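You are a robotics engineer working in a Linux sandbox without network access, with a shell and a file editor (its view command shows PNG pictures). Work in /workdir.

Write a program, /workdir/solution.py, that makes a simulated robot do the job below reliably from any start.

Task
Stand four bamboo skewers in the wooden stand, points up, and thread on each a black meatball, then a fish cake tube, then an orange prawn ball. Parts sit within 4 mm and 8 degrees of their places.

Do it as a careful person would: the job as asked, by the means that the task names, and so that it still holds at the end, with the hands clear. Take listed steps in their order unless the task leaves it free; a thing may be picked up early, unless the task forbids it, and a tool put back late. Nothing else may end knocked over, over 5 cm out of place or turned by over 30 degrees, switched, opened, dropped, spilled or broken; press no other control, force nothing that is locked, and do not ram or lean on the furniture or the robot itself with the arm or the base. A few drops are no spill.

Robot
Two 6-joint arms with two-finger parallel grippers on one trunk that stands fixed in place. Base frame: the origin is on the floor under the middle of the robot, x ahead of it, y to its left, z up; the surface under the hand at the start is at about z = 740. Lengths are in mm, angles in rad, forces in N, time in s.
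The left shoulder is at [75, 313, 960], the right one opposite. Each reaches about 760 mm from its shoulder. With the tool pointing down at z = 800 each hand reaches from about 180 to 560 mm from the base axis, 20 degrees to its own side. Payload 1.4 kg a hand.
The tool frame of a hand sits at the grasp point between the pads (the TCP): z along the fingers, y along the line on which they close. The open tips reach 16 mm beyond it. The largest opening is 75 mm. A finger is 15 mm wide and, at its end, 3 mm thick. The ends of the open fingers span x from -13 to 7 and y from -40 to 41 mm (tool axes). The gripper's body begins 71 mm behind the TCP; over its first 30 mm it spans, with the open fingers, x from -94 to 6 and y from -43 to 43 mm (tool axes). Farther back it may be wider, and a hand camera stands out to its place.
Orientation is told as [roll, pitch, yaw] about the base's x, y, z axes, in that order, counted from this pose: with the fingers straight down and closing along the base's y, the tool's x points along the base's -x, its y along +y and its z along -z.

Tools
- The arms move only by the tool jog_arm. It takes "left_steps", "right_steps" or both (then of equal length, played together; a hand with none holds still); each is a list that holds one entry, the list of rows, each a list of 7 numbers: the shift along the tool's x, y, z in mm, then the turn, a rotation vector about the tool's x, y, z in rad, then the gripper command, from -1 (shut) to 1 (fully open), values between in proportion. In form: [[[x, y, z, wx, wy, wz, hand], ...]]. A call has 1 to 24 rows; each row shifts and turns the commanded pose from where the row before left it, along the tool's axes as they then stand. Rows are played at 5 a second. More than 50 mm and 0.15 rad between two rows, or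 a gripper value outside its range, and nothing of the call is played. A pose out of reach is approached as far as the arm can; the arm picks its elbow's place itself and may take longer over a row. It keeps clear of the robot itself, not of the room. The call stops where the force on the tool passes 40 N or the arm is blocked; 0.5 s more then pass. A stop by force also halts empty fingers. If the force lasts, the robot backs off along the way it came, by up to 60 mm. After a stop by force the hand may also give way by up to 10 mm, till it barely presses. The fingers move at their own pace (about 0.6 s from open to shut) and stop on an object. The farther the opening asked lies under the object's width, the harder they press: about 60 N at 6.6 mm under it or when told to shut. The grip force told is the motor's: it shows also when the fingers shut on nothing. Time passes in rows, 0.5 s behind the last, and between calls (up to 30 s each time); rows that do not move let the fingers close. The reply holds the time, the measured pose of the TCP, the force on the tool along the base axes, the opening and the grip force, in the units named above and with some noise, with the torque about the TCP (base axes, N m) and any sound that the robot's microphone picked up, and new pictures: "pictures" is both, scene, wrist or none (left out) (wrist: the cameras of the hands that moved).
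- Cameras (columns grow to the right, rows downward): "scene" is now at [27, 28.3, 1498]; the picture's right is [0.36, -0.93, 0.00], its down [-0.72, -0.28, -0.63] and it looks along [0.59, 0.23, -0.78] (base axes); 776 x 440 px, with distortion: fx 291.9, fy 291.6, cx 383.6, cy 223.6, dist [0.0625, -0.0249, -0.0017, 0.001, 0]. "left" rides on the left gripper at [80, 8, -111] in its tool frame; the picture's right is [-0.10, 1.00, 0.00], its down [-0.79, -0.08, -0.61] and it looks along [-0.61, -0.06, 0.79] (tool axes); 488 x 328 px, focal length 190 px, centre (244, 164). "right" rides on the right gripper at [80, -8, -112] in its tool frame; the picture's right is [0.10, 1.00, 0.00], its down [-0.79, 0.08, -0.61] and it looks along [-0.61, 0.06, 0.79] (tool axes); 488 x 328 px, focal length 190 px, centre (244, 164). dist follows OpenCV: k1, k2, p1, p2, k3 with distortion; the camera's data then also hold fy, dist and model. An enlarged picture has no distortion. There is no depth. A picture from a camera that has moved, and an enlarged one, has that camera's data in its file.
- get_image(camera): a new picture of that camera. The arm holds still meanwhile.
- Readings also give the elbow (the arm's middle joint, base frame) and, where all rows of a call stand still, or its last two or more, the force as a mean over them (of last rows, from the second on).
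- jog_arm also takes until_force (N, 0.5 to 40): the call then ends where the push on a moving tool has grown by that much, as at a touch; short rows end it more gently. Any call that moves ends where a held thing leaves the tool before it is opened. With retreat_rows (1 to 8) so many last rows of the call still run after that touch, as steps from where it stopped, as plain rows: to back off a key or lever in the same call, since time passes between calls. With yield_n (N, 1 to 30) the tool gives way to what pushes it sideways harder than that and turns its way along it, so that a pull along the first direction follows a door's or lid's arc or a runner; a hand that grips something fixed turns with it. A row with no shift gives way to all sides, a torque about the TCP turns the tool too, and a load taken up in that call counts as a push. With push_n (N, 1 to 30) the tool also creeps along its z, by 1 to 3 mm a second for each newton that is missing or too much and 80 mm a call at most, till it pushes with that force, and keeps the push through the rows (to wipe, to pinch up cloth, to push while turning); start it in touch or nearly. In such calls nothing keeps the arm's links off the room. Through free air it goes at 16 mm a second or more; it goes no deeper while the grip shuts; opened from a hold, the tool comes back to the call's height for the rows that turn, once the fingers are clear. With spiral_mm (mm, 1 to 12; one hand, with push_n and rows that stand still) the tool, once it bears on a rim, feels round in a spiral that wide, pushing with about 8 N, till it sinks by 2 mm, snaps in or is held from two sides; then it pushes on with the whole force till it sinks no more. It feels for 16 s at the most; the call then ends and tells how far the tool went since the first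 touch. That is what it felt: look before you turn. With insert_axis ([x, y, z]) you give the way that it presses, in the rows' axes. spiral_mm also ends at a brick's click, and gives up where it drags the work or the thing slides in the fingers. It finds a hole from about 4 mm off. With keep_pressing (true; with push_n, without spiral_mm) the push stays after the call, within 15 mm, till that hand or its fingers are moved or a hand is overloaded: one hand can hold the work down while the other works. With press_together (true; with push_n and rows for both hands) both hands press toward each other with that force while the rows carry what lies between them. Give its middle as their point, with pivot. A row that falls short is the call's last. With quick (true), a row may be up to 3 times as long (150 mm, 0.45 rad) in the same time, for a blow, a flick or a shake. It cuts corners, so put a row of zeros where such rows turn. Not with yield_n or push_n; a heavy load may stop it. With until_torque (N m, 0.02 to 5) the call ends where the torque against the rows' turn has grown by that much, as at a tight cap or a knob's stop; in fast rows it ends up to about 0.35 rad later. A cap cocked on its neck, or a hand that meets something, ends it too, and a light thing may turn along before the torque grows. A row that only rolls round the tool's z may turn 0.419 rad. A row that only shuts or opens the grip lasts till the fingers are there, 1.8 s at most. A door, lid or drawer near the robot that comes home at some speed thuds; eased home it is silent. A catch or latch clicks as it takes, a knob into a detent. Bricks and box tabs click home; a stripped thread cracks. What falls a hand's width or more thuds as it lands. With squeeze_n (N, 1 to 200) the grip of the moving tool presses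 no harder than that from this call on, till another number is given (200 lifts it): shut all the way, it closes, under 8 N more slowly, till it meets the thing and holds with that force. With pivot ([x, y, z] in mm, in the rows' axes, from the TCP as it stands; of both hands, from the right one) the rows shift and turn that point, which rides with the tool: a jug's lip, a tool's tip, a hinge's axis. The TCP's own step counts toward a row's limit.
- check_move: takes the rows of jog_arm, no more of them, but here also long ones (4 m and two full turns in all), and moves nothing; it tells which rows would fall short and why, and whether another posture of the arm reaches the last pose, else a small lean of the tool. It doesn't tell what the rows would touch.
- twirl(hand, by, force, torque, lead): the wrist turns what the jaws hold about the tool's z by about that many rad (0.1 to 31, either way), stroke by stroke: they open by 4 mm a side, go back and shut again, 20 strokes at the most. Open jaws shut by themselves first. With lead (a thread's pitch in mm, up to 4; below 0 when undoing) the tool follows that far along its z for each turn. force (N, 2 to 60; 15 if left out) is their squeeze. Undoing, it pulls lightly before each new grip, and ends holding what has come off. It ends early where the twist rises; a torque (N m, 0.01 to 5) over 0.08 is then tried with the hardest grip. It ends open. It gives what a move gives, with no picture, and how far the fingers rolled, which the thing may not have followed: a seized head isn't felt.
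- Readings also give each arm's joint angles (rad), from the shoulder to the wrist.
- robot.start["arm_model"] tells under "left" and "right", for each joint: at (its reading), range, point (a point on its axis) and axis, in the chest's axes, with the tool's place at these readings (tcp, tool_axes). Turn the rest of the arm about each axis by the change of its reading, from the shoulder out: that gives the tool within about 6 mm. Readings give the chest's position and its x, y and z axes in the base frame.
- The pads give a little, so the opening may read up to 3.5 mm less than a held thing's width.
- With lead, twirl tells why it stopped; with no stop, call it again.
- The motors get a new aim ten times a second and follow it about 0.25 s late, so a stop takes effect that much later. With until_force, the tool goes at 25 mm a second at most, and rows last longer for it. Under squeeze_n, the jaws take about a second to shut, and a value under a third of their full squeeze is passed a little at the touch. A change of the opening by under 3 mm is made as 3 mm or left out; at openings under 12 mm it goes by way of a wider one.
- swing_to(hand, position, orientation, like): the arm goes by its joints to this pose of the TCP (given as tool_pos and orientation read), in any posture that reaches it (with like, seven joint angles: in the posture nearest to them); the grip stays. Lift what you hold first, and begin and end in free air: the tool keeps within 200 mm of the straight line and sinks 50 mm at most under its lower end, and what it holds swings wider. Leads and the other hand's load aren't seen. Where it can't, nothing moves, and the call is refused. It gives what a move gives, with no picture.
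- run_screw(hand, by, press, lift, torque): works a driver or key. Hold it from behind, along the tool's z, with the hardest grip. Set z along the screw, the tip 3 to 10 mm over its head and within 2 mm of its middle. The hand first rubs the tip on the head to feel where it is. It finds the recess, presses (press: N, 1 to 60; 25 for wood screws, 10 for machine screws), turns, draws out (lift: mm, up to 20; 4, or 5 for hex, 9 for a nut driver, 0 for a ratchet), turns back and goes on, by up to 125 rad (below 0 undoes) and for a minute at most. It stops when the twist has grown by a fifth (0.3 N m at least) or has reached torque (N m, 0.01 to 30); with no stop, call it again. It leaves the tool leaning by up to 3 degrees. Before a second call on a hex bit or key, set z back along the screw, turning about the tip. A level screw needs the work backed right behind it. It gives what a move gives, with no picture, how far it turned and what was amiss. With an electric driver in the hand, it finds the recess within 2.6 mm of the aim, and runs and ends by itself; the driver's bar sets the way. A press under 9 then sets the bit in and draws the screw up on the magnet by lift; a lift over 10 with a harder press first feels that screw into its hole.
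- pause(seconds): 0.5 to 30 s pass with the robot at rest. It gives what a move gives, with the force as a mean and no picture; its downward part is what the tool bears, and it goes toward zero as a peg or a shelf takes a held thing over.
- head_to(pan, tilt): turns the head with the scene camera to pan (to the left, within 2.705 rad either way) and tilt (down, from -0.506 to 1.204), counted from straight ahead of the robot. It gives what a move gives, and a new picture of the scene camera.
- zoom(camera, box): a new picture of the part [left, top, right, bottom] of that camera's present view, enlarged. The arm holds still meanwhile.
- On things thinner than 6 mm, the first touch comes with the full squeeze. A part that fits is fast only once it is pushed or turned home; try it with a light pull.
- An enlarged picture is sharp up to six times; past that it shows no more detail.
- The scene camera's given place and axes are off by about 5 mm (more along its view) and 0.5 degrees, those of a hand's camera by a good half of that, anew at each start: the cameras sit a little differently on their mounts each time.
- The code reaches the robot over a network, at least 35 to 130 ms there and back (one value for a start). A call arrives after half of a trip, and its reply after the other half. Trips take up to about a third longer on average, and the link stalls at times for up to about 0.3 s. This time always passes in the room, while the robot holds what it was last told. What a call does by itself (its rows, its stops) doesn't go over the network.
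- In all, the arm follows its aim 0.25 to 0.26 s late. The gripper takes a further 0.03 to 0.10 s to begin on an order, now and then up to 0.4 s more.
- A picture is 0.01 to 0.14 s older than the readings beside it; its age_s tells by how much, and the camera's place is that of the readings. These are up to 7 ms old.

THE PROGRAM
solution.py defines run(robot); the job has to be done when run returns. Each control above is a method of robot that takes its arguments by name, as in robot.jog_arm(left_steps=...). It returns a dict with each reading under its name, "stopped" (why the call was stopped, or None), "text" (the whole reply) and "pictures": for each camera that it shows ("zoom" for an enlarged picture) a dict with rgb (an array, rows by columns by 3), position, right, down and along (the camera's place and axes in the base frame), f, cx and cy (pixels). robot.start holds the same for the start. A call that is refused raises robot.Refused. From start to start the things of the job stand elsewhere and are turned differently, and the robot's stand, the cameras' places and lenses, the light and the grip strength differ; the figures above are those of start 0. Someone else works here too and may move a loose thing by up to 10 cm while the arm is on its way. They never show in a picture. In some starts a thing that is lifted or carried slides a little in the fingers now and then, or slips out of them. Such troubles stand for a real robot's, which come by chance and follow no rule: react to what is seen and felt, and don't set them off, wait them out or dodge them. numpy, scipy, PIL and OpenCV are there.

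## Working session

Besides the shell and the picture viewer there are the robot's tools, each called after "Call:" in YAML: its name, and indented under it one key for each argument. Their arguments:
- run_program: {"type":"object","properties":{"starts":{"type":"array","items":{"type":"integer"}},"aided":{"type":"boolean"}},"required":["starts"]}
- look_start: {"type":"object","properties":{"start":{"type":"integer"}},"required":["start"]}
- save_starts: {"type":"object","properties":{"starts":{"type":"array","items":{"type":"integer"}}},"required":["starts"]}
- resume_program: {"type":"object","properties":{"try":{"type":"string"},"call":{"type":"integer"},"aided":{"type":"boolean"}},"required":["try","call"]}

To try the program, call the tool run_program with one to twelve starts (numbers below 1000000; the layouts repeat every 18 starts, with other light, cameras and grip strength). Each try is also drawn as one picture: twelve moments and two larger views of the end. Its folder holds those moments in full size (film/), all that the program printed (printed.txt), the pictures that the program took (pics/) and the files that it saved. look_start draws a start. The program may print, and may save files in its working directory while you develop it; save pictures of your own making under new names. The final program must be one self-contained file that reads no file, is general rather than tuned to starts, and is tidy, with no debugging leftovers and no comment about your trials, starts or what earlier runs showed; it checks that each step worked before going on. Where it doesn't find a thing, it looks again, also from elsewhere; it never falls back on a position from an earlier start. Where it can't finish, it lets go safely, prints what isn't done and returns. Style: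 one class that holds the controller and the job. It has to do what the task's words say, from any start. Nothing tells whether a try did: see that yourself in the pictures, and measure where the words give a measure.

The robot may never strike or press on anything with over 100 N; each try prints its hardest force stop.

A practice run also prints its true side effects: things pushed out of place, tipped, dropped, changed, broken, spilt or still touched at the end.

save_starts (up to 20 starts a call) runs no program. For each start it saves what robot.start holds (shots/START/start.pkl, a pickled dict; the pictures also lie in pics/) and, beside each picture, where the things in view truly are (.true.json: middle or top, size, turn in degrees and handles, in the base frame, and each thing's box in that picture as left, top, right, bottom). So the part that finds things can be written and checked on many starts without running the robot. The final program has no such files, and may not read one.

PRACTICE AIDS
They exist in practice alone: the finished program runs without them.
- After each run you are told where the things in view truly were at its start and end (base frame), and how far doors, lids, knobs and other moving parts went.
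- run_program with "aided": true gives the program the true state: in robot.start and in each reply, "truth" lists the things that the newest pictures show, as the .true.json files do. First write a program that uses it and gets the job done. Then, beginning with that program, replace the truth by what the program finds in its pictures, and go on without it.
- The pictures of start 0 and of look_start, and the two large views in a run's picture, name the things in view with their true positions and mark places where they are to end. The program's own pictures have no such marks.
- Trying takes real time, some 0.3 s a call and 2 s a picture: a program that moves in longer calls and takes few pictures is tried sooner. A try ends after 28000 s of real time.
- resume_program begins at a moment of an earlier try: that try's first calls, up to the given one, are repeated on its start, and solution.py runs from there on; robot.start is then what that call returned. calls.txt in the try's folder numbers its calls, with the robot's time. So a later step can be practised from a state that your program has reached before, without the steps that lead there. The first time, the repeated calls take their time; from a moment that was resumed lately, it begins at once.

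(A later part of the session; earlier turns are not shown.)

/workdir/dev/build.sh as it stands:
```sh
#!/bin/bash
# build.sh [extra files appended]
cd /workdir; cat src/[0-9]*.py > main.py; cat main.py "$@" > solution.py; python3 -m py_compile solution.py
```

View /workdir/runs/041_start88/film.png

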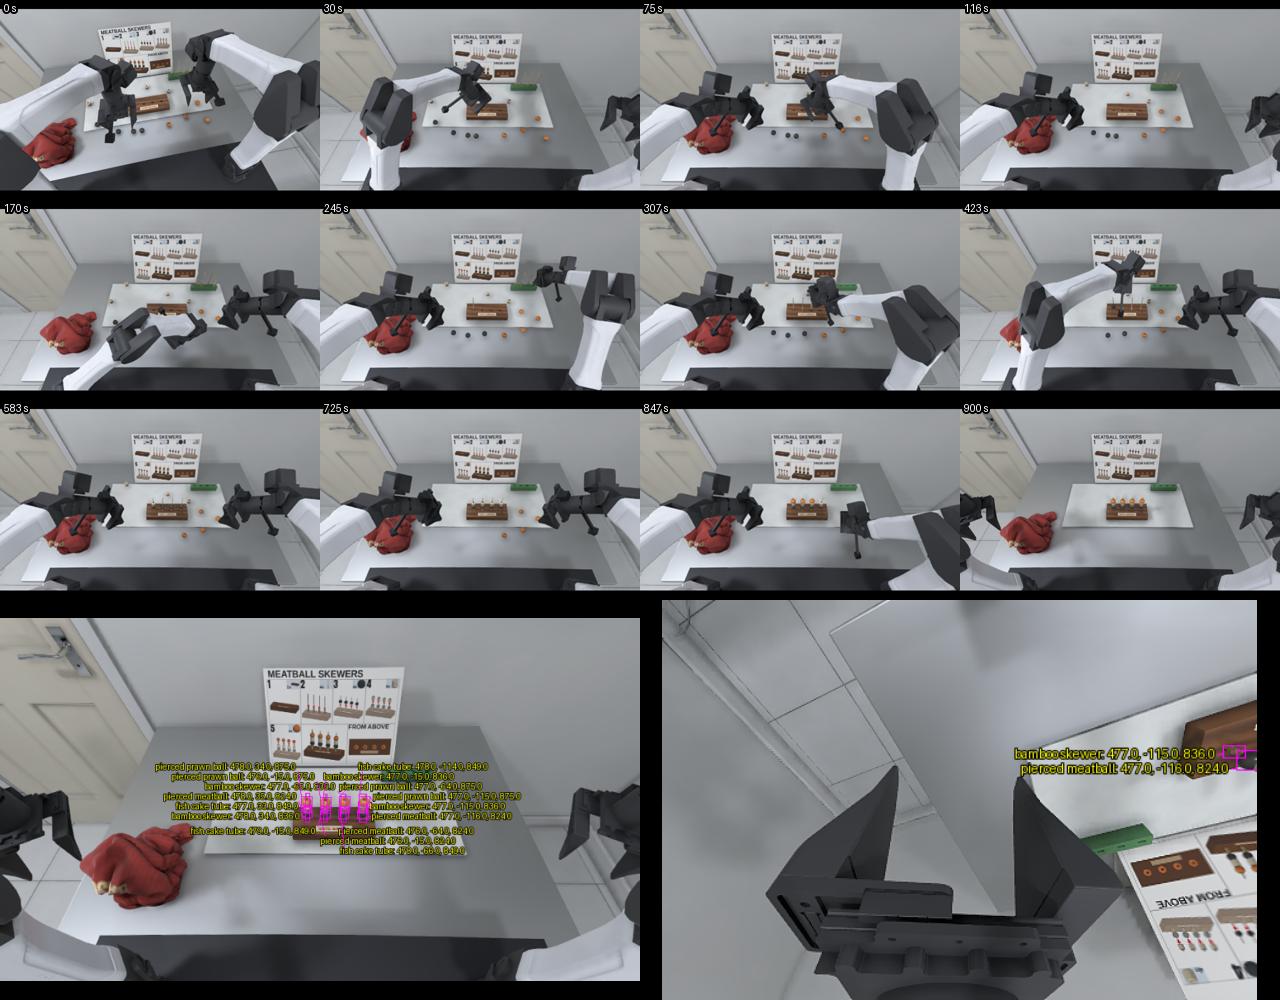

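```bash
cd /workdir && dev/build.sh && cmp main.py solution.py && wc -l solution.py && grep -n "open(\|pickle\|truth\|import \|print(" solution.py && grep -n "#" solution.py | cut -c1-150 && grep -c "^class " solution.py && md5sum solution.py
```

```text
1967 solution.py
7:from functools import partial
8:from itertools import product
9:from types import SimpleNamespace as Record
11:import cv2
12:import numpy as np
13:from scipy.linalg import block_diag
14:from scipy.ndimage import map_coordinates, maximum_filter1d
15:from scipy.spatial.distance import cdist
16:from scipy.spatial.transform import Rotation
1940:                print(f"While finishing: {trouble}.")
1942:            print("All four skewers stand in the stand, each with a meatball, a tube and a prawn ball.")
1947:        print("Not done:", "".join(f"{count} {what}, " for count, what in left if count) + "the last check.")
1959:                print(f"Looking again, as {trouble}.")
23:# The kit. Boxes are (low corner, high corner) about their own middle, with z over the floor.
36:# A skewer, along its z from the foot: a flat paddle that is wide along y, then the round shaft.
37:# Round bodies are rows of (radius, z); hues are the ranges of what the function hues gives.
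38:# The fingers come at a thing with its opening, and hold a piece of food at the width of its grip.
46:# The food in the order of threading; its hole runs along z. It is let go of at one height on the
47:# skewer (release) and slides to another (seat).
48:# tint holds the ranges of the median hues and of the median brightness against the surroundings.
64:# The arms.
81:# An arm's errors, six of each: joint offsets, sag per N m, gear slack, the shoulder's pose,
82:# what is left at the present place, and the camera's mount.
92:# The hand in its tool frame. A finger is told by rows of z, front x, back x and thickness.
98:# Seeing: how far cameras and skewers may be from their given poses, and the grids that are searched.
109:# The job. A calibration pose is a swing and a tilt (degrees), a distance from the stand's middle and a height.
396:    # ------------------------------------------------------------------ arms and their errors
522:    # ------------------------------------------------------------------ motion
664:    # ------------------------------------------------------------------ finding a free way
815:    # ------------------------------------------------------------------ pictures
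1004:    # ------------------------------------------------------------------ the fixtures
1085:    # ------------------------------------------------------------------ skewers and food in pictures
1197:    # ------------------------------------------------------------------ what is on the table
1403:    # ------------------------------------------------------------------ getting ready
1450:    # ------------------------------------------------------------------ gripping and letting go
1542:    # ------------------------------------------------------------------ skewers
1610:    # ------------------------------------------------------------------ food
1817:    # ------------------------------------------------------------------ the job
1
519d9ba9754d4349d9cfc6f904d661c6  solution.py
```

Call:
run_program:
  starts: [94,95,96,97,98,99]

```text
start 94: the program ran to its end; ended at 1041 s after 830 calls; force stops 0; side effects: sk black0 broken; picture: runs/042_start94/film.png
truly, at the start (base frame, mm): bamboo skewer middle [662.0, -220.0, 834.0], turned -90.0 degrees; pierced meatball middle [406.0, 128.0, 762.0], turned -129.0 degrees; fish cake tube middle [575.0, -101.0, 763.0], turned 49.0 degrees; pierced prawn ball middle [353.0, -186.0, 752.0], turned -43.0 degrees; bamboo skewer middle [662.0, -260.0, 834.0], turned -90.0 degrees; pierced meatball middle [379.0, 210.0, 753.0], turned -159.0 degrees; fish cake tube middle [556.0, 262.0, 763.0], turned 45.0 degrees; pierced prawn ball middle [491.0, -239.0, 762.0], turned 83.0 degrees; bamboo skewer middle [662.0, -300.0, 834.0], turned -90.0 degrees; pierced meatball middle [459.0, 268.0, 762.0], turned 18.0 degrees; fish cake tube middle [582.0, 50.0, 763.0], turned -88.0 degrees; pierced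 prawn ball middle [367.0, -272.0, 752.0], turned 95.0 degrees; bamboo skewer middle [662.0, -340.0, 834.0], turned -90.0 degrees; pierced meatball middle [531.0, 184.0, 762.0], turned -121.0 degrees; fish cake tube middle [593.0, 304.0, 763.0], turned 148.0 degrees; pierced prawn ball middle [438.0, -205.0, 762.0], turned 10.0 degrees
truly, at the end (base frame, mm): bamboo skewer middle [477.0, -115.0, 836.0], turned -93.0 degrees; pierced meatball middle [477.0, -115.0, 824.0], turned -111.0 degrees; fish cake tube middle [477.0, -115.0, 849.0], turned 40.0 degrees; pierced prawn ball middle [476.0, -115.0, 875.0], turned -40.0 degrees; bamboo skewer middle [477.0, -65.0, 836.0], turned -90.0 degrees; pierced meatball middle [477.0, -65.0, 824.0], turned 106.0 degrees; fish cake tube middle [479.0, -16.0, 849.0], turned 47.0 degrees; pierced prawn ball middle [477.0, -14.0, 875.0], turned 85.0 degrees; bamboo skewer middle [477.0, -15.0, 836.0], turned -90.0 degrees; pierced meatball middle [477.0, 34.0, 824.0], turned -9.0 degrees; fish cake tube middle [478.0, -64.0, 849.0], turned -70.0 degrees; pierced prawn ball middle [478.0, 35.0, 875.0], turned 104.0 degrees; bamboo skewer middle [477.0, 35.0, 836.0], turned -90.0 degrees; pierced meatball middle [478.0, -15.0, 824.0], turned -109.0 degrees; fish cake tube middle [477.0, 35.0, 849.0], turned 102.0 degrees; pierced prawn ball middle [476.0, -65.0, 875.0], turned 14.0 degrees
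Looking again, as the right fingers don't feel the meatball.
All four skewers stand in the stand, each with a meatball, a tube and a prawn ball.

start 95: the program ran to its end; ended at 921 s after 757 calls; force stops 0; side effects: none; picture: runs/042_start95/film.png
truly, at the start (base frame, mm): bamboo skewer middle [662.0, -120.0, 834.0], turned -90.0 degrees; pierced meatball middle [471.0, 274.0, 762.0], turned 169.0 degrees; fish cake tube middle [597.0, -9.0, 763.0], turned -36.0 degrees; pierced prawn ball middle [353.0, -24.0, 752.0], turned 134.0 degrees; bamboo skewer middle [662.0, -160.0, 834.0], turned -90.0 degrees; pierced meatball middle [461.0, 326.0, 762.0], turned 176.0 degrees; fish cake tube middle [559.0, 283.0, 763.0], turned 20.0 degrees; pierced prawn ball middle [342.0, -186.0, 752.0], turned 30.0 degrees; bamboo skewer middle [662.0, -200.0, 834.0], turned -90.0 degrees; pierced meatball middle [336.0, 184.0, 753.0], turned -112.0 degrees; fish cake tube middle [653.0, 45.0, 763.0], turned 50.0 degrees; pierced prawn ball middle [348.0, 33.0, 752.0], turned -32.0 degrees; bamboo skewer middle [662.0, -240.0, 834.0], turned -90.0 degrees; pierced meatball middle [411.0, 343.0, 762.0], turned 113.0 degrees; fish cake tube middle [639.0, 382.0, 763.0], turned -161.0 degrees; pierced prawn ball middle [363.0, -89.0, 752.0], turned 151.0 degrees
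truly, at the end (base frame, mm): bamboo skewer middle [477.0, -15.0, 836.0], turned -92.0 degrees; pierced meatball middle [477.0, 135.0, 824.0], turned 138.0 degrees; fish cake tube middle [477.0, 35.0, 849.0], turned -69.0 degrees; pierced prawn ball middle [477.0, 34.0, 875.0], turned 106.0 degrees; bamboo skewer middle [477.0, 35.0, 836.0], turned -90.0 degrees; pierced meatball middle [477.0, 35.0, 824.0], turned 176.0 degrees; fish cake tube middle [478.0, 135.0, 849.0], turned 2.0 degrees; pierced prawn ball middle [477.0, -15.0, 875.0], turned 31.0 degrees; bamboo skewer middle [477.0, 85.0, 836.0], turned -91.0 degrees; pierced meatball middle [477.0, -14.0, 824.0], turned -118.0 degrees; fish cake tube middle [478.0, -16.0, 849.0], turned 99.0 degrees; pierced prawn ball middle [477.0, 134.0, 875.0], turned 38.0 degrees; bamboo skewer middle [477.0, 135.0, 836.0], turned -89.0 degrees; pierced meatball middle [477.0, 85.0, 824.0], turned 103.0 degrees; fish cake tube middle [477.0, 86.0, 849.0], turned -177.0 degrees; pierced prawn ball middle [476.0, 85.0, 875.0], turned -177.0 degrees
All four skewers stand in the stand, each with a meatball, a tube and a prawn ball.

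start 96: the program ran to its end; ended at 827 s after 708 calls; force stops 0; side effects: none; picture: runs/042_start96/film.png
truly, at the start (base frame, mm): bamboo skewer middle [662.0, -120.0, 834.0], turned -90.0 degrees; pierced meatball middle [416.0, 274.0, 762.0], turned 7.0 degrees; fish cake tube middle [684.0, 121.0, 763.0], turned -120.0 degrees; pierced prawn ball middle [400.0, -142.0, 762.0], turned 157.0 degrees; bamboo skewer middle [662.0, -160.0, 834.0], turned -90.0 degrees; pierced meatball middle [532.0, 392.0, 762.0], turned -157.0 degrees; fish cake tube middle [549.0, 293.0, 763.0], turned -68.0 degrees; pierced prawn ball middle [348.0, 69.0, 752.0], turned 29.0 degrees; bamboo skewer middle [662.0, -200.0, 834.0], turned -90.0 degrees; pierced meatball middle [417.0, 329.0, 762.0], turned -162.0 degrees; fish cake tube middle [700.0, 39.0, 763.0], turned -96.0 degrees; pierced prawn ball middle [348.0, -187.0, 752.0], turned 17.0 degrees; bamboo skewer middle [662.0, -240.0, 834.0], turned -90.0 degrees; pierced meatball middle [338.0, 245.0, 752.0], turned -160.0 degrees; fish cake tube middle [689.0, 289.0, 763.0], turned -40.0 degrees; pierced prawn ball middle [463.0, -162.0, 762.0], turned 153.0 degrees
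truly, at the end (base frame, mm): bamboo skewer middle [477.0, -15.0, 836.0], turned -92.0 degrees; pierced meatball middle [478.0, 136.0, 824.0], turned -11.0 degrees; fish cake tube middle [477.0, 35.0, 849.0], turned -104.0 degrees; pierced prawn ball middle [477.0, 35.0, 875.0], turned 148.0 degrees; bamboo skewer middle [477.0, 35.0, 836.0], turned -91.0 degrees; pierced meatball middle [476.0, 35.0, 824.0], turned -164.0 degrees; fish cake tube middle [477.0, 135.0, 849.0], turned -91.0 degrees; pierced prawn ball middle [477.0, 136.0, 875.0], turned 46.0 degrees; bamboo skewer middle [477.0, 85.0, 836.0], turned -90.0 degrees; pierced meatball middle [477.0, 85.0, 824.0], turned -170.0 degrees; fish cake tube middle [475.0, -14.0, 849.0], turned -86.0 degrees; pierced prawn ball middle [477.0, 85.0, 875.0], turned 63.0 degrees; bamboo skewer middle [477.0, 135.0, 836.0], turned -90.0 degrees; pierced meatball middle [477.0, -15.0, 824.0], turned -83.0 degrees; fish cake tube middle [476.0, 85.0, 849.0], turned -41.0 degrees; pierced prawn ball middle [477.0, -15.0, 875.0], turned 169.0 degrees
Looking again, as the meatball is no longer where it was seen.
All four skewers stand in the stand, each with a meatball, a tube and a prawn ball.

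start 97: the program ran to its end; ended at 861 s after 703 calls; force stops 0; side effects: none; picture: runs/042_start97/film.png
truly, at the start (base frame, mm): bamboo skewer middle [662.0, -120.0, 834.0], turned -90.0 degrees; pierced meatball middle [414.0, 362.0, 762.0], turned 173.0 degrees; fish cake tube middle [664.0, 5.0, 763.0], turned -86.0 degrees; pierced prawn ball middle [479.0, -223.0, 762.0], turned -82.0 degrees; bamboo skewer middle [662.0, -160.0, 834.0], turned -90.0 degrees; pierced meatball middle [343.0, 122.0, 752.0], turned -86.0 degrees; fish cake tube middle [545.0, 291.0, 763.0], turned -5.0 degrees; pierced prawn ball middle [346.0, -19.0, 752.0], turned 18.0 degrees; bamboo skewer middle [662.0, -200.0, 834.0], turned -90.0 degrees; pierced meatball middle [379.0, 281.0, 752.0], turned 159.0 degrees; fish cake tube middle [617.0, 265.0, 763.0], turned -7.0 degrees; pierced prawn ball middle [376.0, -91.0, 752.0], turned 89.0 degrees; bamboo skewer middle [662.0, -240.0, 834.0], turned -90.0 degrees; pierced meatball middle [501.0, 397.0, 762.0], turned 98.0 degrees; fish cake tube middle [642.0, 363.0, 763.0], turned -52.0 degrees; pierced prawn ball middle [367.0, -185.0, 752.0], turned -105.0 degrees
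truly, at the end (base frame, mm): bamboo skewer middle [477.0, -15.0, 836.0], turned -93.0 degrees; pierced meatball middle [477.0, 85.0, 824.0], turned 159.0 degrees; fish cake tube middle [478.0, -14.0, 849.0], turned -47.0 degrees; pierced prawn ball middle [476.0, 85.0, 875.0], turned -73.0 degrees; bamboo skewer middle [477.0, 35.0, 836.0], turned -90.0 degrees; pierced meatball middle [477.0, -15.0, 824.0], turned -54.0 degrees; fish cake tube middle [478.0, 134.0, 849.0], turned -24.0 degrees; pierced prawn ball middle [477.0, 135.0, 875.0], turned 56.0 degrees; bamboo skewer middle [477.0, 86.0, 836.0], turned -90.0 degrees; pierced meatball middle [477.0, 35.0, 824.0], turned 165.0 degrees; fish cake tube middle [477.0, 84.0, 849.0], turned 9.0 degrees; pierced prawn ball middle [476.0, -14.0, 875.0], turned 125.0 degrees; bamboo skewer middle [477.0, 135.0, 836.0], turned -89.0 degrees; pierced meatball middle [477.0, 135.0, 824.0], turned 39.0 degrees; fish cake tube middle [476.0, 36.0, 849.0], turned -58.0 degrees; pierced prawn ball middle [477.0, 36.0, 875.0], turned -97.0 degrees
All four skewers stand in the stand, each with a meatball, a tube and a prawn ball.

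start 98: the program ran to its end; ended at 840 s after 667 calls; force stops 0; side effects: none; picture: runs/042_start98/film.png
truly, at the start (base frame, mm): bamboo skewer middle [662.0, -120.0, 834.0], turned -90.0 degrees; pierced meatball middle [347.0, 117.0, 752.0], turned -167.0 degrees; fish cake tube middle [624.0, 14.0, 763.0], turned 52.0 degrees; pierced prawn ball middle [430.0, -91.0, 762.0], turned -138.0 degrees; bamboo skewer middle [662.0, -160.0, 834.0], turned -90.0 degrees; pierced meatball middle [434.0, 220.0, 762.0], turned -23.0 degrees; fish cake tube middle [556.0, 335.0, 763.0], turned -136.0 degrees; pierced prawn ball middle [488.0, -124.0, 762.0], turned 109.0 degrees; bamboo skewer middle [662.0, -200.0, 834.0], turned -90.0 degrees; pierced meatball middle [495.0, 311.0, 762.0], turned -164.0 degrees; fish cake tube middle [699.0, 206.0, 763.0], turned 104.0 degrees; pierced prawn ball middle [349.0, -160.0, 752.0], turned 164.0 degrees; bamboo skewer middle [662.0, -240.0, 834.0], turned -90.0 degrees; pierced meatball middle [393.0, 315.0, 762.0], turned -114.0 degrees; fish cake tube middle [700.0, 380.0, 763.0], turned 95.0 degrees; pierced prawn ball middle [534.0, -186.0, 762.0], turned -40.0 degrees
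truly, at the end (base frame, mm): bamboo skewer middle [477.0, -14.0, 836.0], turned -91.0 degrees; pierced meatball middle [477.0, -14.0, 824.0], turned -122.0 degrees; fish cake tube middle [477.0, 35.0, 849.0], turned 12.0 degrees; pierced prawn ball middle [477.0, 135.0, 875.0], turned -78.0 degrees; bamboo skewer middle [477.0, 36.0, 836.0], turned -90.0 degrees; pierced meatball middle [477.0, 35.0, 824.0], turned -18.0 degrees; fish cake tube middle [478.0, 134.0, 849.0], turned -163.0 degrees; pierced prawn ball middle [477.0, -14.0, 875.0], turned 122.0 degrees; bamboo skewer middle [477.0, 85.0, 836.0], turned -90.0 degrees; pierced meatball middle [476.0, 135.0, 824.0], turned 173.0 degrees; fish cake tube middle [477.0, -15.0, 849.0], turned 110.0 degrees; pierced prawn ball middle [478.0, 36.0, 875.0], turned 154.0 degrees; bamboo skewer middle [477.0, 135.0, 836.0], turned -89.0 degrees; pierced meatball middle [477.0, 85.0, 824.0], turned -107.0 degrees; fish cake tube middle [477.0, 86.0, 849.0], turned 84.0 degrees; pierced prawn ball middle [477.0, 85.0, 875.0], turned -34.0 degrees
All four skewers stand in the stand, each with a meatball, a tube and a prawn ball.

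start 99: the program ran to its end; ended at 867 s after 729 calls; force stops 0; side effects: none; picture: runs/042_start99/film.png
truly, at the start (base frame, mm): bamboo skewer middle [662.0, -220.0, 834.0], turned -90.0 degrees; pierced meatball middle [446.0, 169.0, 762.0], turned -175.0 degrees; fish cake tube middle [695.0, 84.0, 763.0], turned 162.0 degrees; pierced prawn ball middle [338.0, -110.0, 752.0], turned -49.0 degrees; bamboo skewer middle [662.0, -260.0, 834.0], turned -90.0 degrees; pierced meatball middle [398.0, 220.0, 762.0], turned 179.0 degrees; fish cake tube middle [552.0, 221.0, 763.0], turned -53.0 degrees; pierced prawn ball middle [490.0, -219.0, 762.0], turned -117.0 degrees; bamboo skewer middle [662.0, -300.0, 834.0], turned -90.0 degrees; pierced meatball middle [497.0, 278.0, 762.0], turned -171.0 degrees; fish cake tube middle [693.0, -48.0, 763.0], turned -83.0 degrees; pierced prawn ball middle [348.0, -158.0, 752.0], turned 19.0 degrees; bamboo skewer middle [662.0, -340.0, 834.0], turned -90.0 degrees; pierced meatball middle [344.0, 265.0, 752.0], turned 89.0 degrees; fish cake tube middle [647.0, 272.0, 763.0], turned 78.0 degrees; pierced prawn ball middle [343.0, -286.0, 753.0], turned -163.0 degrees
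truly, at the end (base frame, mm): bamboo skewer middle [477.0, -115.0, 836.0], turned -93.0 degrees; pierced meatball middle [478.0, -65.0, 824.0], turned -162.0 degrees; fish cake tube middle [478.0, -66.0, 849.0], turned 174.0 degrees; pierced prawn ball middle [477.0, -65.0, 875.0], turned -65.0 degrees; bamboo skewer middle [478.0, -65.0, 836.0], turned -90.0 degrees; pierced meatball middle [476.0, 34.0, 824.0], turned 161.0 degrees; fish cake tube middle [478.0, 34.0, 849.0], turned -74.0 degrees; pierced prawn ball middle [476.0, 34.0, 875.0], turned -113.0 degrees; bamboo skewer middle [477.0, -15.0, 836.0], turned -92.0 degrees; pierced meatball middle [477.0, -15.0, 824.0], turned -169.0 degrees; fish cake tube middle [477.0, -115.0, 849.0], turned -84.0 degrees; pierced prawn ball middle [477.0, -16.0, 875.0], turned 16.0 degrees; bamboo skewer middle [476.0, 34.0, 836.0], turned -90.0 degrees; pierced meatball middle [477.0, -115.0, 824.0], turned 52.0 degrees; fish cake tube middle [477.0, -15.0, 849.0], turned 78.0 degrees; pierced prawn ball middle [477.0, -115.0, 875.0], turned 154.0 degrees
All four skewers stand in the stand, each with a meatball, a tube and a prawn ball.
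```

```bash
cd /workdir && md5sum solution.py && ls runs/042_start94 && cat runs/042_start94/printed.txt && head -5 runs/042_start94/calls.txt | cut -c1-300 && wc -l runs/042_start94/calls.txt && ls runs/042_start94/pics | wc -l && grep -n "squeeze" runs/042_start94/calls.txt | cut -c1-200 | head -40
```

```text
519d9ba9754d4349d9cfc6f904d661c6  solution.py
calls.txt
film
film.png
pics
printed.txt
solution.py
Looking again, as the right fingers don't feel the meatball.
All four skewers stand in the stand, each with a meatball, a tube and a prawn ball.
1 3.2 s jog_arm
2 5.5 s jog_arm
3 6.7 s head_to
4 6.8 s zoom
5 7.2 s zoom
830 runs/042_start94/calls.txt
760
```

```bash
cd /workdir && cat dev/feel.py; grep -n "fetch_food plan(right meatball" -A22 runs/039_start76/log.txt | cut -c1-190 | head -50
```

```text
import sys,re,glob,numpy as np
tot=0;low=0;carries=0;msgs=0
for d in sorted(sum([glob.glob(f'/workdir/runs/{r}*') for r in sys.argv[1:]],[])):
    L=open(d+'/log.txt').read().splitlines();cur=None
    for l in L:
        m=re.search(r'close_on (\w+) ([a-z ]+)\[',l)
        if m: cur=[m[1],m[2],[],False,l[:13]]
        if cur and 'opening '+cur[0] in l and float(l.split('->')[1].split()[1])>0.4: cur[3]=True
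        if cur and cur[3]:
            m=re.search(r'drive %s .* w ([\d.]+) ([\d.]+)(.*)'%cur[0],l)
            if m: cur[2].append((m[2]+('!' if m[3].strip() else '')))
            m=re.search(r'fit#\d+ %s share ([\d.]+)'%cur[1],l)
            if m and (not cur[2] or not cur[2][-1].startswith('s')): cur[2].append('s'+m[1])
            if 'let_go' in l or 'STEP' in l and False:
                f=[float(x.strip('!')) for x in cur[2] if x[0]!='s'];carries+=1
                if min(f,default=1)<=0.4 or any('!' in x for x in cur[2]): print(d[-11:],cur[4],cur[1],' '.join(cur[2]))
                cur=None
print(carries)
589: 418.6 c350  fetch_food plan(right meatball[351.2 -15.  752.5] 1.68) skewer[ 478.6 -112.2  762.1]
590- 418.6 c350   watch left
591- 418.6 c350    travel left P[326.5 180.  985. ] z[ 0.41 -0.58 -0.71]
592- 422.9 c351     drive left 13 dq [ -605 -1065   948   108  -989 -1163] err [ -8.8  -3.9 -24.2  18.3  -2.8  -6. ] [2.05 1.87 8.  ] F [0.8, -2.8, -1.5] w 38.8 0.1 
593- 423.9 c352    opening left 75.0 () -> 74.6 0.0 
594- 424.7 c353    look#119 left True [-0.66  0.16 -0.14] [ 0.03 -0.06  0.02]
595- 425.7 c354   opening right 39.0 () -> 38.9 0.3 
596- 425.7 c354   travel right P[336.9 -29.1 804.6] z[ 0.41  0.4  -0.82]
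597- 428.9 c355    drive right 11 dq [  950   708   126 -1008   701   979] err [ 3.5 -4.6  0.3 -7.1  3.9  1.6] [0.85 2.06 2.47] F [-2.3, -3.4, 1.0] w 38.9 0.2 
598- 429.7 c356   look#120 right True [-0.29 -0.21  0.39] [-0.05  0.3   0.01]
599- 429.7 c357   fit#121 meatball share 1.00 moved [-0.42  0.34  0.37] [0. 0. 0.] est-true [-0.8  0.2  0.9] tilt 0.0/0.0
600- 429.7 c357   close_on right meatball[350.8 -14.7 752.9] [0.  0.  1.5] array
601- 429.7 c357    glide right P[347.2 -18.3 762.9] z[ 0.41  0.4  -0.82]
602- 431.6 c358     drive right 4 dq [  -7  183  -28 -150    0   -3] err [-0.1  5.5 -2.9 -9.5 -4.2 -3.5] [ 1.15  1.95 -0.24] F [-2.7, -3.7, 2.2] w 38.9 0.0 
603- 432.4 c359    look#122 right True [-0.38 -0.15  0.76] [ 0.07  0.06 -0.09]
604- 432.4 c360    fit#123 meatball share 0.96 moved [-0.58 -0.03  0.11] [0. 0. 0.] est-true [-1.3  0.2  1. ] tilt 0.0/0.0
605- 432.4 c360    settle right [-1.   0.   7.5] [350.24 -14.71 754.49] [2.00,1.00,2.00]
606- 433.6 c361     drive right 1 dq [0 9 0 0 0 0] err [ 0.5  6.7 -5.4 -4.   0.   0.6] [ 1.14  1.49 -0.7 ] F [-2.0, -1.6, 2.6] w 38.9 0.1 
607- 434.7 c362     drive right 1 dq [ 0 -8  0 18  0  0] err [-1.4  6.2 -3.3 -5.2 -0.8 -0. ] [ 1.23  0.65 -0.94] F [0.8, 1.8, -2.7] w 38.9 0.0 
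608- 434.7 c362     = True
609- 435.5 c363    opening right 27.5 () -> 28.1 0.1 
610- 436.8 c364    opening right 26.0 () -> 25.2 1.2 
611- 436.8 c364   glide right P[336.9 -29.1 804.6] z[ 0.41  0.4  -0.82] 8
```

```bash
cd /workdir && python3 - <<'EOF'
L=[l.split() for l in open('runs/042_start94/calls.txt')]
s=''
for i,l in enumerate(L):
    if i%50==0: s+='\n%4d %6s '%(i+1,l[1])
    s+={'jog_arm':'j','zoom':'z'}.get(l[3],'?')
print(s)
EOF
ls runs/042_start94/pics | head -12; ls runs/042_start94/pics | sed -n 280,330p | tr '\n' ' '; cat runs/042_start94/pics/$(ls runs/042_start94/pics | sed -n 301p)
```

```text
   1    3.2 jj?zzzzzzzzzzzjjjzjjzjjzjjzjjzjjzjjjjzjjzjjzjjzjjz
  51   69.6 jjzjjjjjjzjjzjjjjjjjjjjjjjjjjzzzzzzzzzzzzjjjjjjzjj
 101  147.6 zjjjjjjjjjjzzjjjjjjjjzzjjjjjzzjjzjjzjjjjjjjzzjjjzz
 151  211.1 jjjjjjjjjjzzjjjzzjjjjjjjjjzzjjjzzjjjjjjjjjjjjzzjjj
 201  263.3 jjjjjzzjjzjjzjjjjjjzzjjjzzjjjjzzjjjjjzzjjzjjzjjjjj
 251  325.0 jzzjjjzzjjjjjjjjjzzjjjjjzzjjjjjjzjjzjjjjjjjjzzjjjj
 301  381.9 zzjjjjjjzzjjjjjzzjjzjjzjjjjjjjjzzjjjjzzjjjjjjzzjjj
 351  441.8 jjjjzzjjjjjjzjjzjjjjjjjjzzjjjjjzzjjjjjjzzjjjjjjjzz
 401  507.1 jjzjjzjjjjjjjjjjjjjjjjzzzzzzzzzzzzzjjjzzzzjjjzzzzz
 451  569.7 zzzzzzjjzzzzzzjjzzzzzjjjjjjzjjzjjjjjjjjzzjjjjjzzjj
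 501  628.7 jjjjzzjjjjjzzjjjzjjzjjjjjjjzzjjjjjjjjzzjjjjjjzzjjj
 551  696.3 jjzzjjzjjzjjjjjjjzzjjjjjjzzjjjjjjzzjjjjjjjzzjjjzjj
 601  759.4 zjjjjjjjjzzjjjjjjzzjjjjjjzzjjjjjzzjjjjjjzjjzjjjjjj
 651  827.2 jjzzjjjjjjjzzjjjjjjzzjjjjjjjzzjjzjjzjjjjjjjjzzjjjj
 701  885.1 zzjjjjzzjjjjzzjjzjjzjjjjjjjzzjjjjzzjjjjzzjjjzzjjzj
 751  946.3 jzjjjjjjjzzjjjjzzjjjjzzjjjjjjjzzjjzjjzjjjjjjjzzjjj
 801 1004.1 jjjjjzzjjjjzzjjjjjzzjjjjzjzzjj
000_left.json
000_left.png
000_right.json
000_right.png
000_scene.json
000_scene.png
004_scene.json
004_scene.png
005_zoom.json
005_zoom.png
006_zoom.json
006_zoom.png
338_left.png 339_zoom.json 339_zoom.png 340_zoom.json 340_zoom.png 347_left.json 347_left.png 348_zoom.json 348_zoom.png 349_zoom.json 349_zoom.png 354_left.json 354_left.png 355_zoom.json 355_zoom.png 356_zoom.json 356_zoom.png 358_left.json 358_left.png 359_zoom.json 359_zoom.png 361_left.json 361_left.png 362_zoom.json 362_zoom.png 371_left.json 371_left.png 372_zoom.json 372_zoom.png 373_zoom.json 373_zoom.png 377_left.json 377_left.png 378_zoom.json 378_zoom.png 379_zoom.json 379_zoom.png 386_left.json 386_left.png 387_zoom.json 387_zoom.png 388_zoom.json 388_zoom.png 395_left.json 395_left.png 396_zoom.json 396_zoom.png 397_zoom.json 397_zoom.png 400_left.json 400_left.png {"position": [390.1, 217.8, 796.7], "right": [0.2724, 0.9621, -0.0101], "down": [0.0528, -0.0044, 0.9986], "along": [0.9608, -0.2726, -0.052], "f": 189.7, "cx": 244.0, "cy": 164.0, "age_s": 0.048}
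```

```bash
cd /workdir/runs/042_start94 && ls pics | grep png | awk -F_ '$1>=398 && $1<=490' | tr '\n' ' '; sed -n 400,424p calls.txt | tr '\n' ';'; python3 - <<'EOF'
import cv2,numpy as np,glob
fs=[glob.glob('pics/%03d_*.png'%n) for n in (403,404,406,407,479,480,482,483)]
fs=[f[0] for f in fs if f]
print(fs)
ims=[cv2.resize(cv2.imread(f),(488,328)) for f in fs]
for im,f in zip(ims,fs): cv2.putText(im,f[5:],(5,20),0,0.6,(0,255,255),1)
while len(ims)%4: ims.append(np.zeros_like(ims[0]))
cv2.imwrite('/tmp/m.png',np.vstack([np.hstack(ims[k:k+4]) for k in range(0,len(ims),4)]))
EOF
```

```text
400_left.png 404_right.png 405_zoom.png 407_right.png 408_zoom.png 416_right.png 417_zoom.png 418_zoom.png 423_right.png 424_zoom.png 425_zoom.png 432_right.png 433_zoom.png 434_zoom.png 441_right.png 442_zoom.png 443_zoom.png 445_right.png 446_zoom.png 449_right.png 450_zoom.png 468_zoom.png 469_zoom.png 470_zoom.png 471_zoom.png 472_zoom.png 473_zoom.png 474_zoom.png 475_zoom.png 476_zoom.png 477_zoom.png 478_zoom.png 479_zoom.png 480_zoom.png 483_left.png 484_zoom.png 485_zoom.png 486_zoom.png 487_zoom.png 490_right.png 400 501.1 s zoom;401 507.1 s jog_arm;402 508.0 s jog_arm;403 508.2 s zoom;404 509.9 s jog_arm;405 510.8 s jog_arm;406 511.0 s zoom;407 512.1 s jog_arm;408 513.3 s jog_arm;409 514.4 s jog_arm;410 516.0 s jog_arm;411 517.0 s jog_arm;412 518.1 s jog_arm;413 519.4 s jog_arm;414 520.5 s jog_arm;415 521.7 s jog_arm;416 523.1 s jog_arm;417 524.1 s jog_arm;418 525.0 s jog_arm;419 527.3 s jog_arm;420 532.8 s jog_arm;421 533.8 s jog_arm;422 538.3 s jog_arm;423 538.5 s zoom;424 538.6 s zoom;['pics/404_right.png', 'pics/407_right.png', 'pics/479_zoom.png', 'pics/480_zoom.png', 'pics/483_left.png']
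```

View /tmp/m.png

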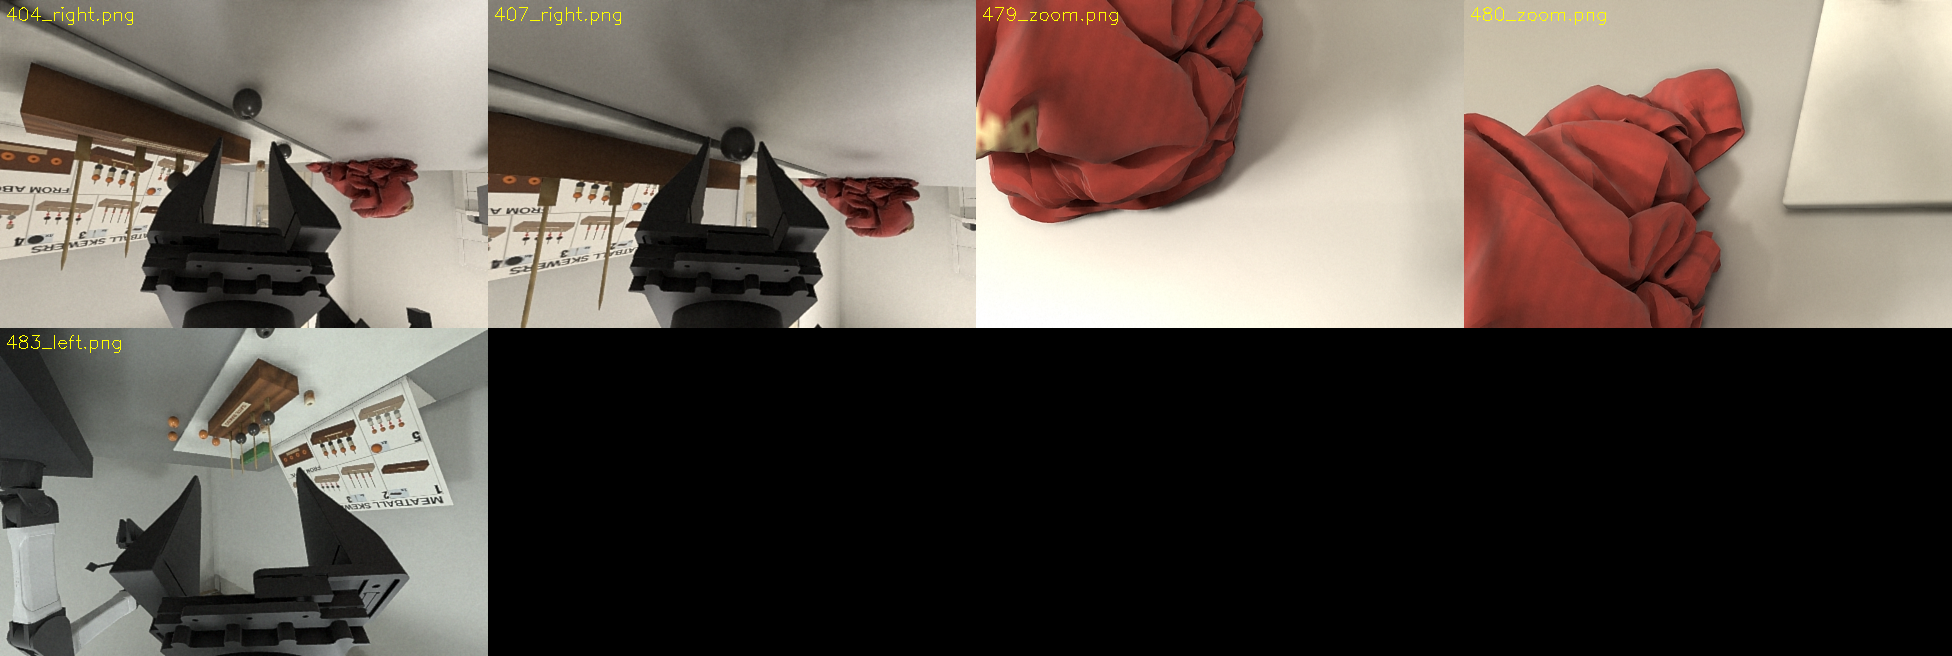

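```bash
cd /workdir/runs/042_start94 && python3 - <<'EOF'
import cv2,numpy as np,glob
fs=[glob.glob('pics/%03d_*.png'%n)[0] for n in (446,449,450,468,469,474)]
ims=[cv2.resize(cv2.imread(f),(560,376)) for f in fs]
for im,f in zip(ims,fs): cv2.putText(im,f[5:],(5,20),0,0.6,(0,255,255),1)
cv2.imwrite('/tmp/m.png',np.vstack([np.hstack(ims[k:k+3]) for k in range(0,len(ims),3)]))
EOF
cd /workdir; cat > dev/probe.py <<'EOF'
def run(robot):
    print(robot.start["text"])
EOF
cp dev/probe.py solution.py
```

```text
(no output)
```

View /tmp/m.png

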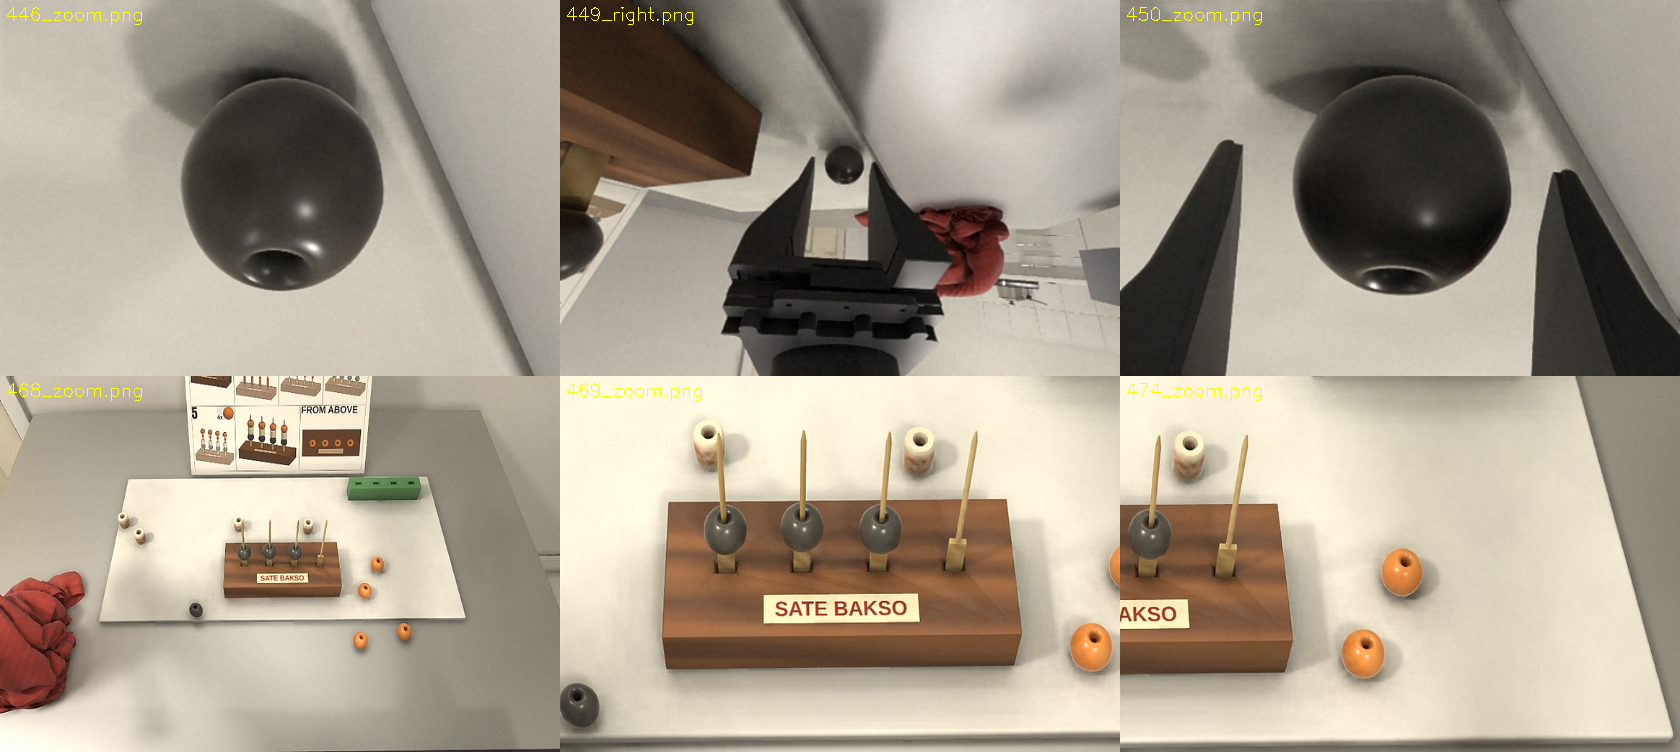

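Call:
resume_program:
  try: "042_start94"
  call: 410

```text
start 94: the program ran to its end; ended at 516 s after 0 calls; force stops 0; side effects: sk black0 broken; picture: runs/043_start94/film.png
truly, at the start (base frame, mm): bamboo skewer middle [662.0, -220.0, 834.0], turned -90.0 degrees; pierced meatball middle [406.0, 128.0, 762.0], turned -129.0 degrees; fish cake tube middle [575.0, -101.0, 763.0], turned 49.0 degrees; pierced prawn ball middle [353.0, -186.0, 752.0], turned -43.0 degrees; bamboo skewer middle [662.0, -260.0, 834.0], turned -90.0 degrees; pierced meatball middle [379.0, 210.0, 753.0], turned -159.0 degrees; fish cake tube middle [556.0, 262.0, 763.0], turned 45.0 degrees; pierced prawn ball middle [491.0, -239.0, 762.0], turned 83.0 degrees; bamboo skewer middle [662.0, -300.0, 834.0], turned -90.0 degrees; pierced meatball middle [459.0, 268.0, 762.0], turned 18.0 degrees; fish cake tube middle [582.0, 50.0, 763.0], turned -88.0 degrees; pierced prawn ball middle [367.0, -272.0, 752.0], turned 95.0 degrees; bamboo skewer middle [662.0, -340.0, 834.0], turned -90.0 degrees; pierced meatball middle [531.0, 184.0, 762.0], turned -121.0 degrees; fish cake tube middle [593.0, 304.0, 763.0], turned 148.0 degrees; pierced prawn ball middle [438.0, -205.0, 762.0], turned 10.0 degrees
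truly, at the end (base frame, mm): bamboo skewer middle [477.0, -115.0, 836.0], turned -93.0 degrees; pierced meatball middle [406.0, 128.0, 762.0], turned -128.0 degrees; fish cake tube middle [575.0, -101.0, 763.0], turned 49.0 degrees; bamboo skewer middle [477.0, -65.0, 836.0], turned -90.0 degrees; pierced meatball middle [476.0, -65.0, 824.0], turned 106.0 degrees; fish cake tube middle [556.0, 262.0, 763.0], turned 45.0 degrees; pierced prawn ball middle [491.0, -239.0, 762.0], turned 83.0 degrees; bamboo skewer middle [478.0, -15.0, 836.0], turned -90.0 degrees; pierced meatball middle [477.0, 34.0, 824.0], turned -9.0 degrees; fish cake tube middle [582.0, 50.0, 763.0], turned -88.0 degrees; bamboo skewer middle [477.0, 34.0, 836.0], turned -90.0 degrees; fish cake tube middle [593.0, 304.0, 763.0], turned 148.0 degrees; pierced prawn ball middle [438.0, -205.0, 762.0], turned 10.0 degrees; skewer stand middle [477.0, -40.0, 769.0], turned -90.0 degrees; white work board middle [552.0, -40.0, 763.0], turned -90.0 degrees; red t-shirt middle [343.0, 452.0, 784.0], its own corners (two of the hem, then the upper outer ends) [[351.0, 358.0, 743.0], [324.0, 462.0, 742.0], [471.0, 371.0, 752.0], [283.0, 383.0, 741.0]], the middle of its top edge [375.0, 562.0, 745.0], 12% lying open
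clock: 516.0
left_tool_pos: [324.8, 176.1, 1007.6]
left_orientation: [-0.018, -0.885, -0.918]
left_wrist_force: [0.1, -0.8, -0.8]
left_mean force: [0.52, -0.54, -0.38]
left_wrist_torque: [0.06, -0.05, 0.02]
left_gripper_width: 74.5
left_finger_force: 0.1
left_joint angles: [0.202, -0.435, 0.0, 2.236, 0.607, 1.023, -0.51]
left_elbow: [-29.0, 318.1, 1199.0]
right_tool_pos: [395.9, 142.1, 785.2]
right_orientation: [0.007, -0.687, 1.079]
right_wrist_force: [-2.3, -3.4, 1.3]
right_mean force: [-2.81, -3.6, 1.31]
right_wrist_torque: [0.02, -0.1, 0.03]
right_gripper_width: 25.4
right_finger_force: 0.1
right_joint angles: [0.895, 0.873, 0.0, 1.48, 0.11, 1.447, -0.141]
right_elbow: [199.1, -126.2, 1130.0]
right joints allow a turn about the tool's z of: [2.269, -1.92]
chest position: [-0.1, -0.2, 960.1]
chest axes: [[1.0, 0.0, 0.0], [0.0, 1.0, 0.0], [0.0, 0.0, 1.0]]
head pan, tilt: [-0.002, 0.949]
```

```bash
cd /workdir; cat > solution.py <<'EOF'
def run(robot):
    print(" | ".join(l for l in robot.start["text"].splitlines() if l.startswith(("right_", "clock", "stop", "sound", "hear")) and "elbow" not in l))
EOF
grep -h "opening" runs/04[01]*/log.txt | awk '{ if ($5+0>19 && $5+0<30) print $5, $8, $9 }' | sort -k3 -n -r | head -12
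```

```text
26.2 25.9 3.2
26.3 26.0 3.1
26.3 25.8 3.0
26.7 26.2 2.9
26.6 26.2 2.6
26.2 25.8 2.5
26.2 25.6 2.5
26.9 26.4 2.4
26.7 26.2 2.4
26.4 26.1 2.4
20.9 20.5 2.4
27.0 26.4 2.3
```

Call:
resume_program:
  try: "042_start94"
  call: 409

```text
start 94: the program ran to its end; ended at 514 s after 0 calls; force stops 0; side effects: sk black0 is still touched; picture: runs/044_start94/film.png
truly, at the start (base frame, mm): bamboo skewer middle [662.0, -220.0, 834.0], turned -90.0 degrees; pierced meatball middle [406.0, 128.0, 762.0], turned -129.0 degrees; fish cake tube middle [575.0, -101.0, 763.0], turned 49.0 degrees; pierced prawn ball middle [353.0, -186.0, 752.0], turned -43.0 degrees; bamboo skewer middle [662.0, -260.0, 834.0], turned -90.0 degrees; pierced meatball middle [379.0, 210.0, 753.0], turned -159.0 degrees; fish cake tube middle [556.0, 262.0, 763.0], turned 45.0 degrees; pierced prawn ball middle [491.0, -239.0, 762.0], turned 83.0 degrees; bamboo skewer middle [662.0, -300.0, 834.0], turned -90.0 degrees; pierced meatball middle [459.0, 268.0, 762.0], turned 18.0 degrees; fish cake tube middle [582.0, 50.0, 763.0], turned -88.0 degrees; pierced prawn ball middle [367.0, -272.0, 752.0], turned 95.0 degrees; bamboo skewer middle [662.0, -340.0, 834.0], turned -90.0 degrees; pierced meatball middle [531.0, 184.0, 762.0], turned -121.0 degrees; fish cake tube middle [593.0, 304.0, 763.0], turned 148.0 degrees; pierced prawn ball middle [438.0, -205.0, 762.0], turned 10.0 degrees
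truly, at the end (base frame, mm): bamboo skewer middle [477.0, -115.0, 836.0], turned -93.0 degrees; pierced meatball middle [406.0, 128.0, 762.0], turned -128.0 degrees; fish cake tube middle [575.0, -101.0, 763.0], turned 49.0 degrees; bamboo skewer middle [477.0, -65.0, 836.0], turned -90.0 degrees; pierced meatball middle [476.0, -65.0, 824.0], turned 106.0 degrees; fish cake tube middle [556.0, 262.0, 763.0], turned 45.0 degrees; pierced prawn ball middle [491.0, -239.0, 762.0], turned 83.0 degrees; bamboo skewer middle [478.0, -15.0, 836.0], turned -90.0 degrees; pierced meatball middle [477.0, 34.0, 824.0], turned -9.0 degrees; fish cake tube middle [582.0, 50.0, 763.0], turned -88.0 degrees; bamboo skewer middle [477.0, 34.0, 836.0], turned -90.0 degrees; fish cake tube middle [593.0, 304.0, 763.0], turned 148.0 degrees; pierced prawn ball middle [438.0, -205.0, 762.0], turned 10.0 degrees; skewer stand middle [477.0, -40.0, 769.0], turned -90.0 degrees; white work board middle [552.0, -40.0, 763.0], turned -90.0 degrees; red t-shirt middle [343.0, 452.0, 784.0], its own corners (two of the hem, then the upper outer ends) [[351.0, 358.0, 743.0], [324.0, 462.0, 742.0], [471.0, 371.0, 752.0], [283.0, 383.0, 741.0]], the middle of its top edge [375.0, 562.0, 745.0], 12% lying open
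clock: 514.4 | right_tool_pos: [396.1, 142.2, 785.4] | right_orientation: [0.007, -0.689, 1.079] | right_wrist_force: [-1.0, -1.9, 1.3] | right_mean force: [-2.24, -2.73, 1.28] | right_wrist_torque: [0.01, -0.08, 0.03] | right_gripper_width: 26.9 | right_finger_force: 0.3 | right_joint angles: [0.895, 0.873, 0.0, 1.48, 0.108, 1.447, -0.143]
```

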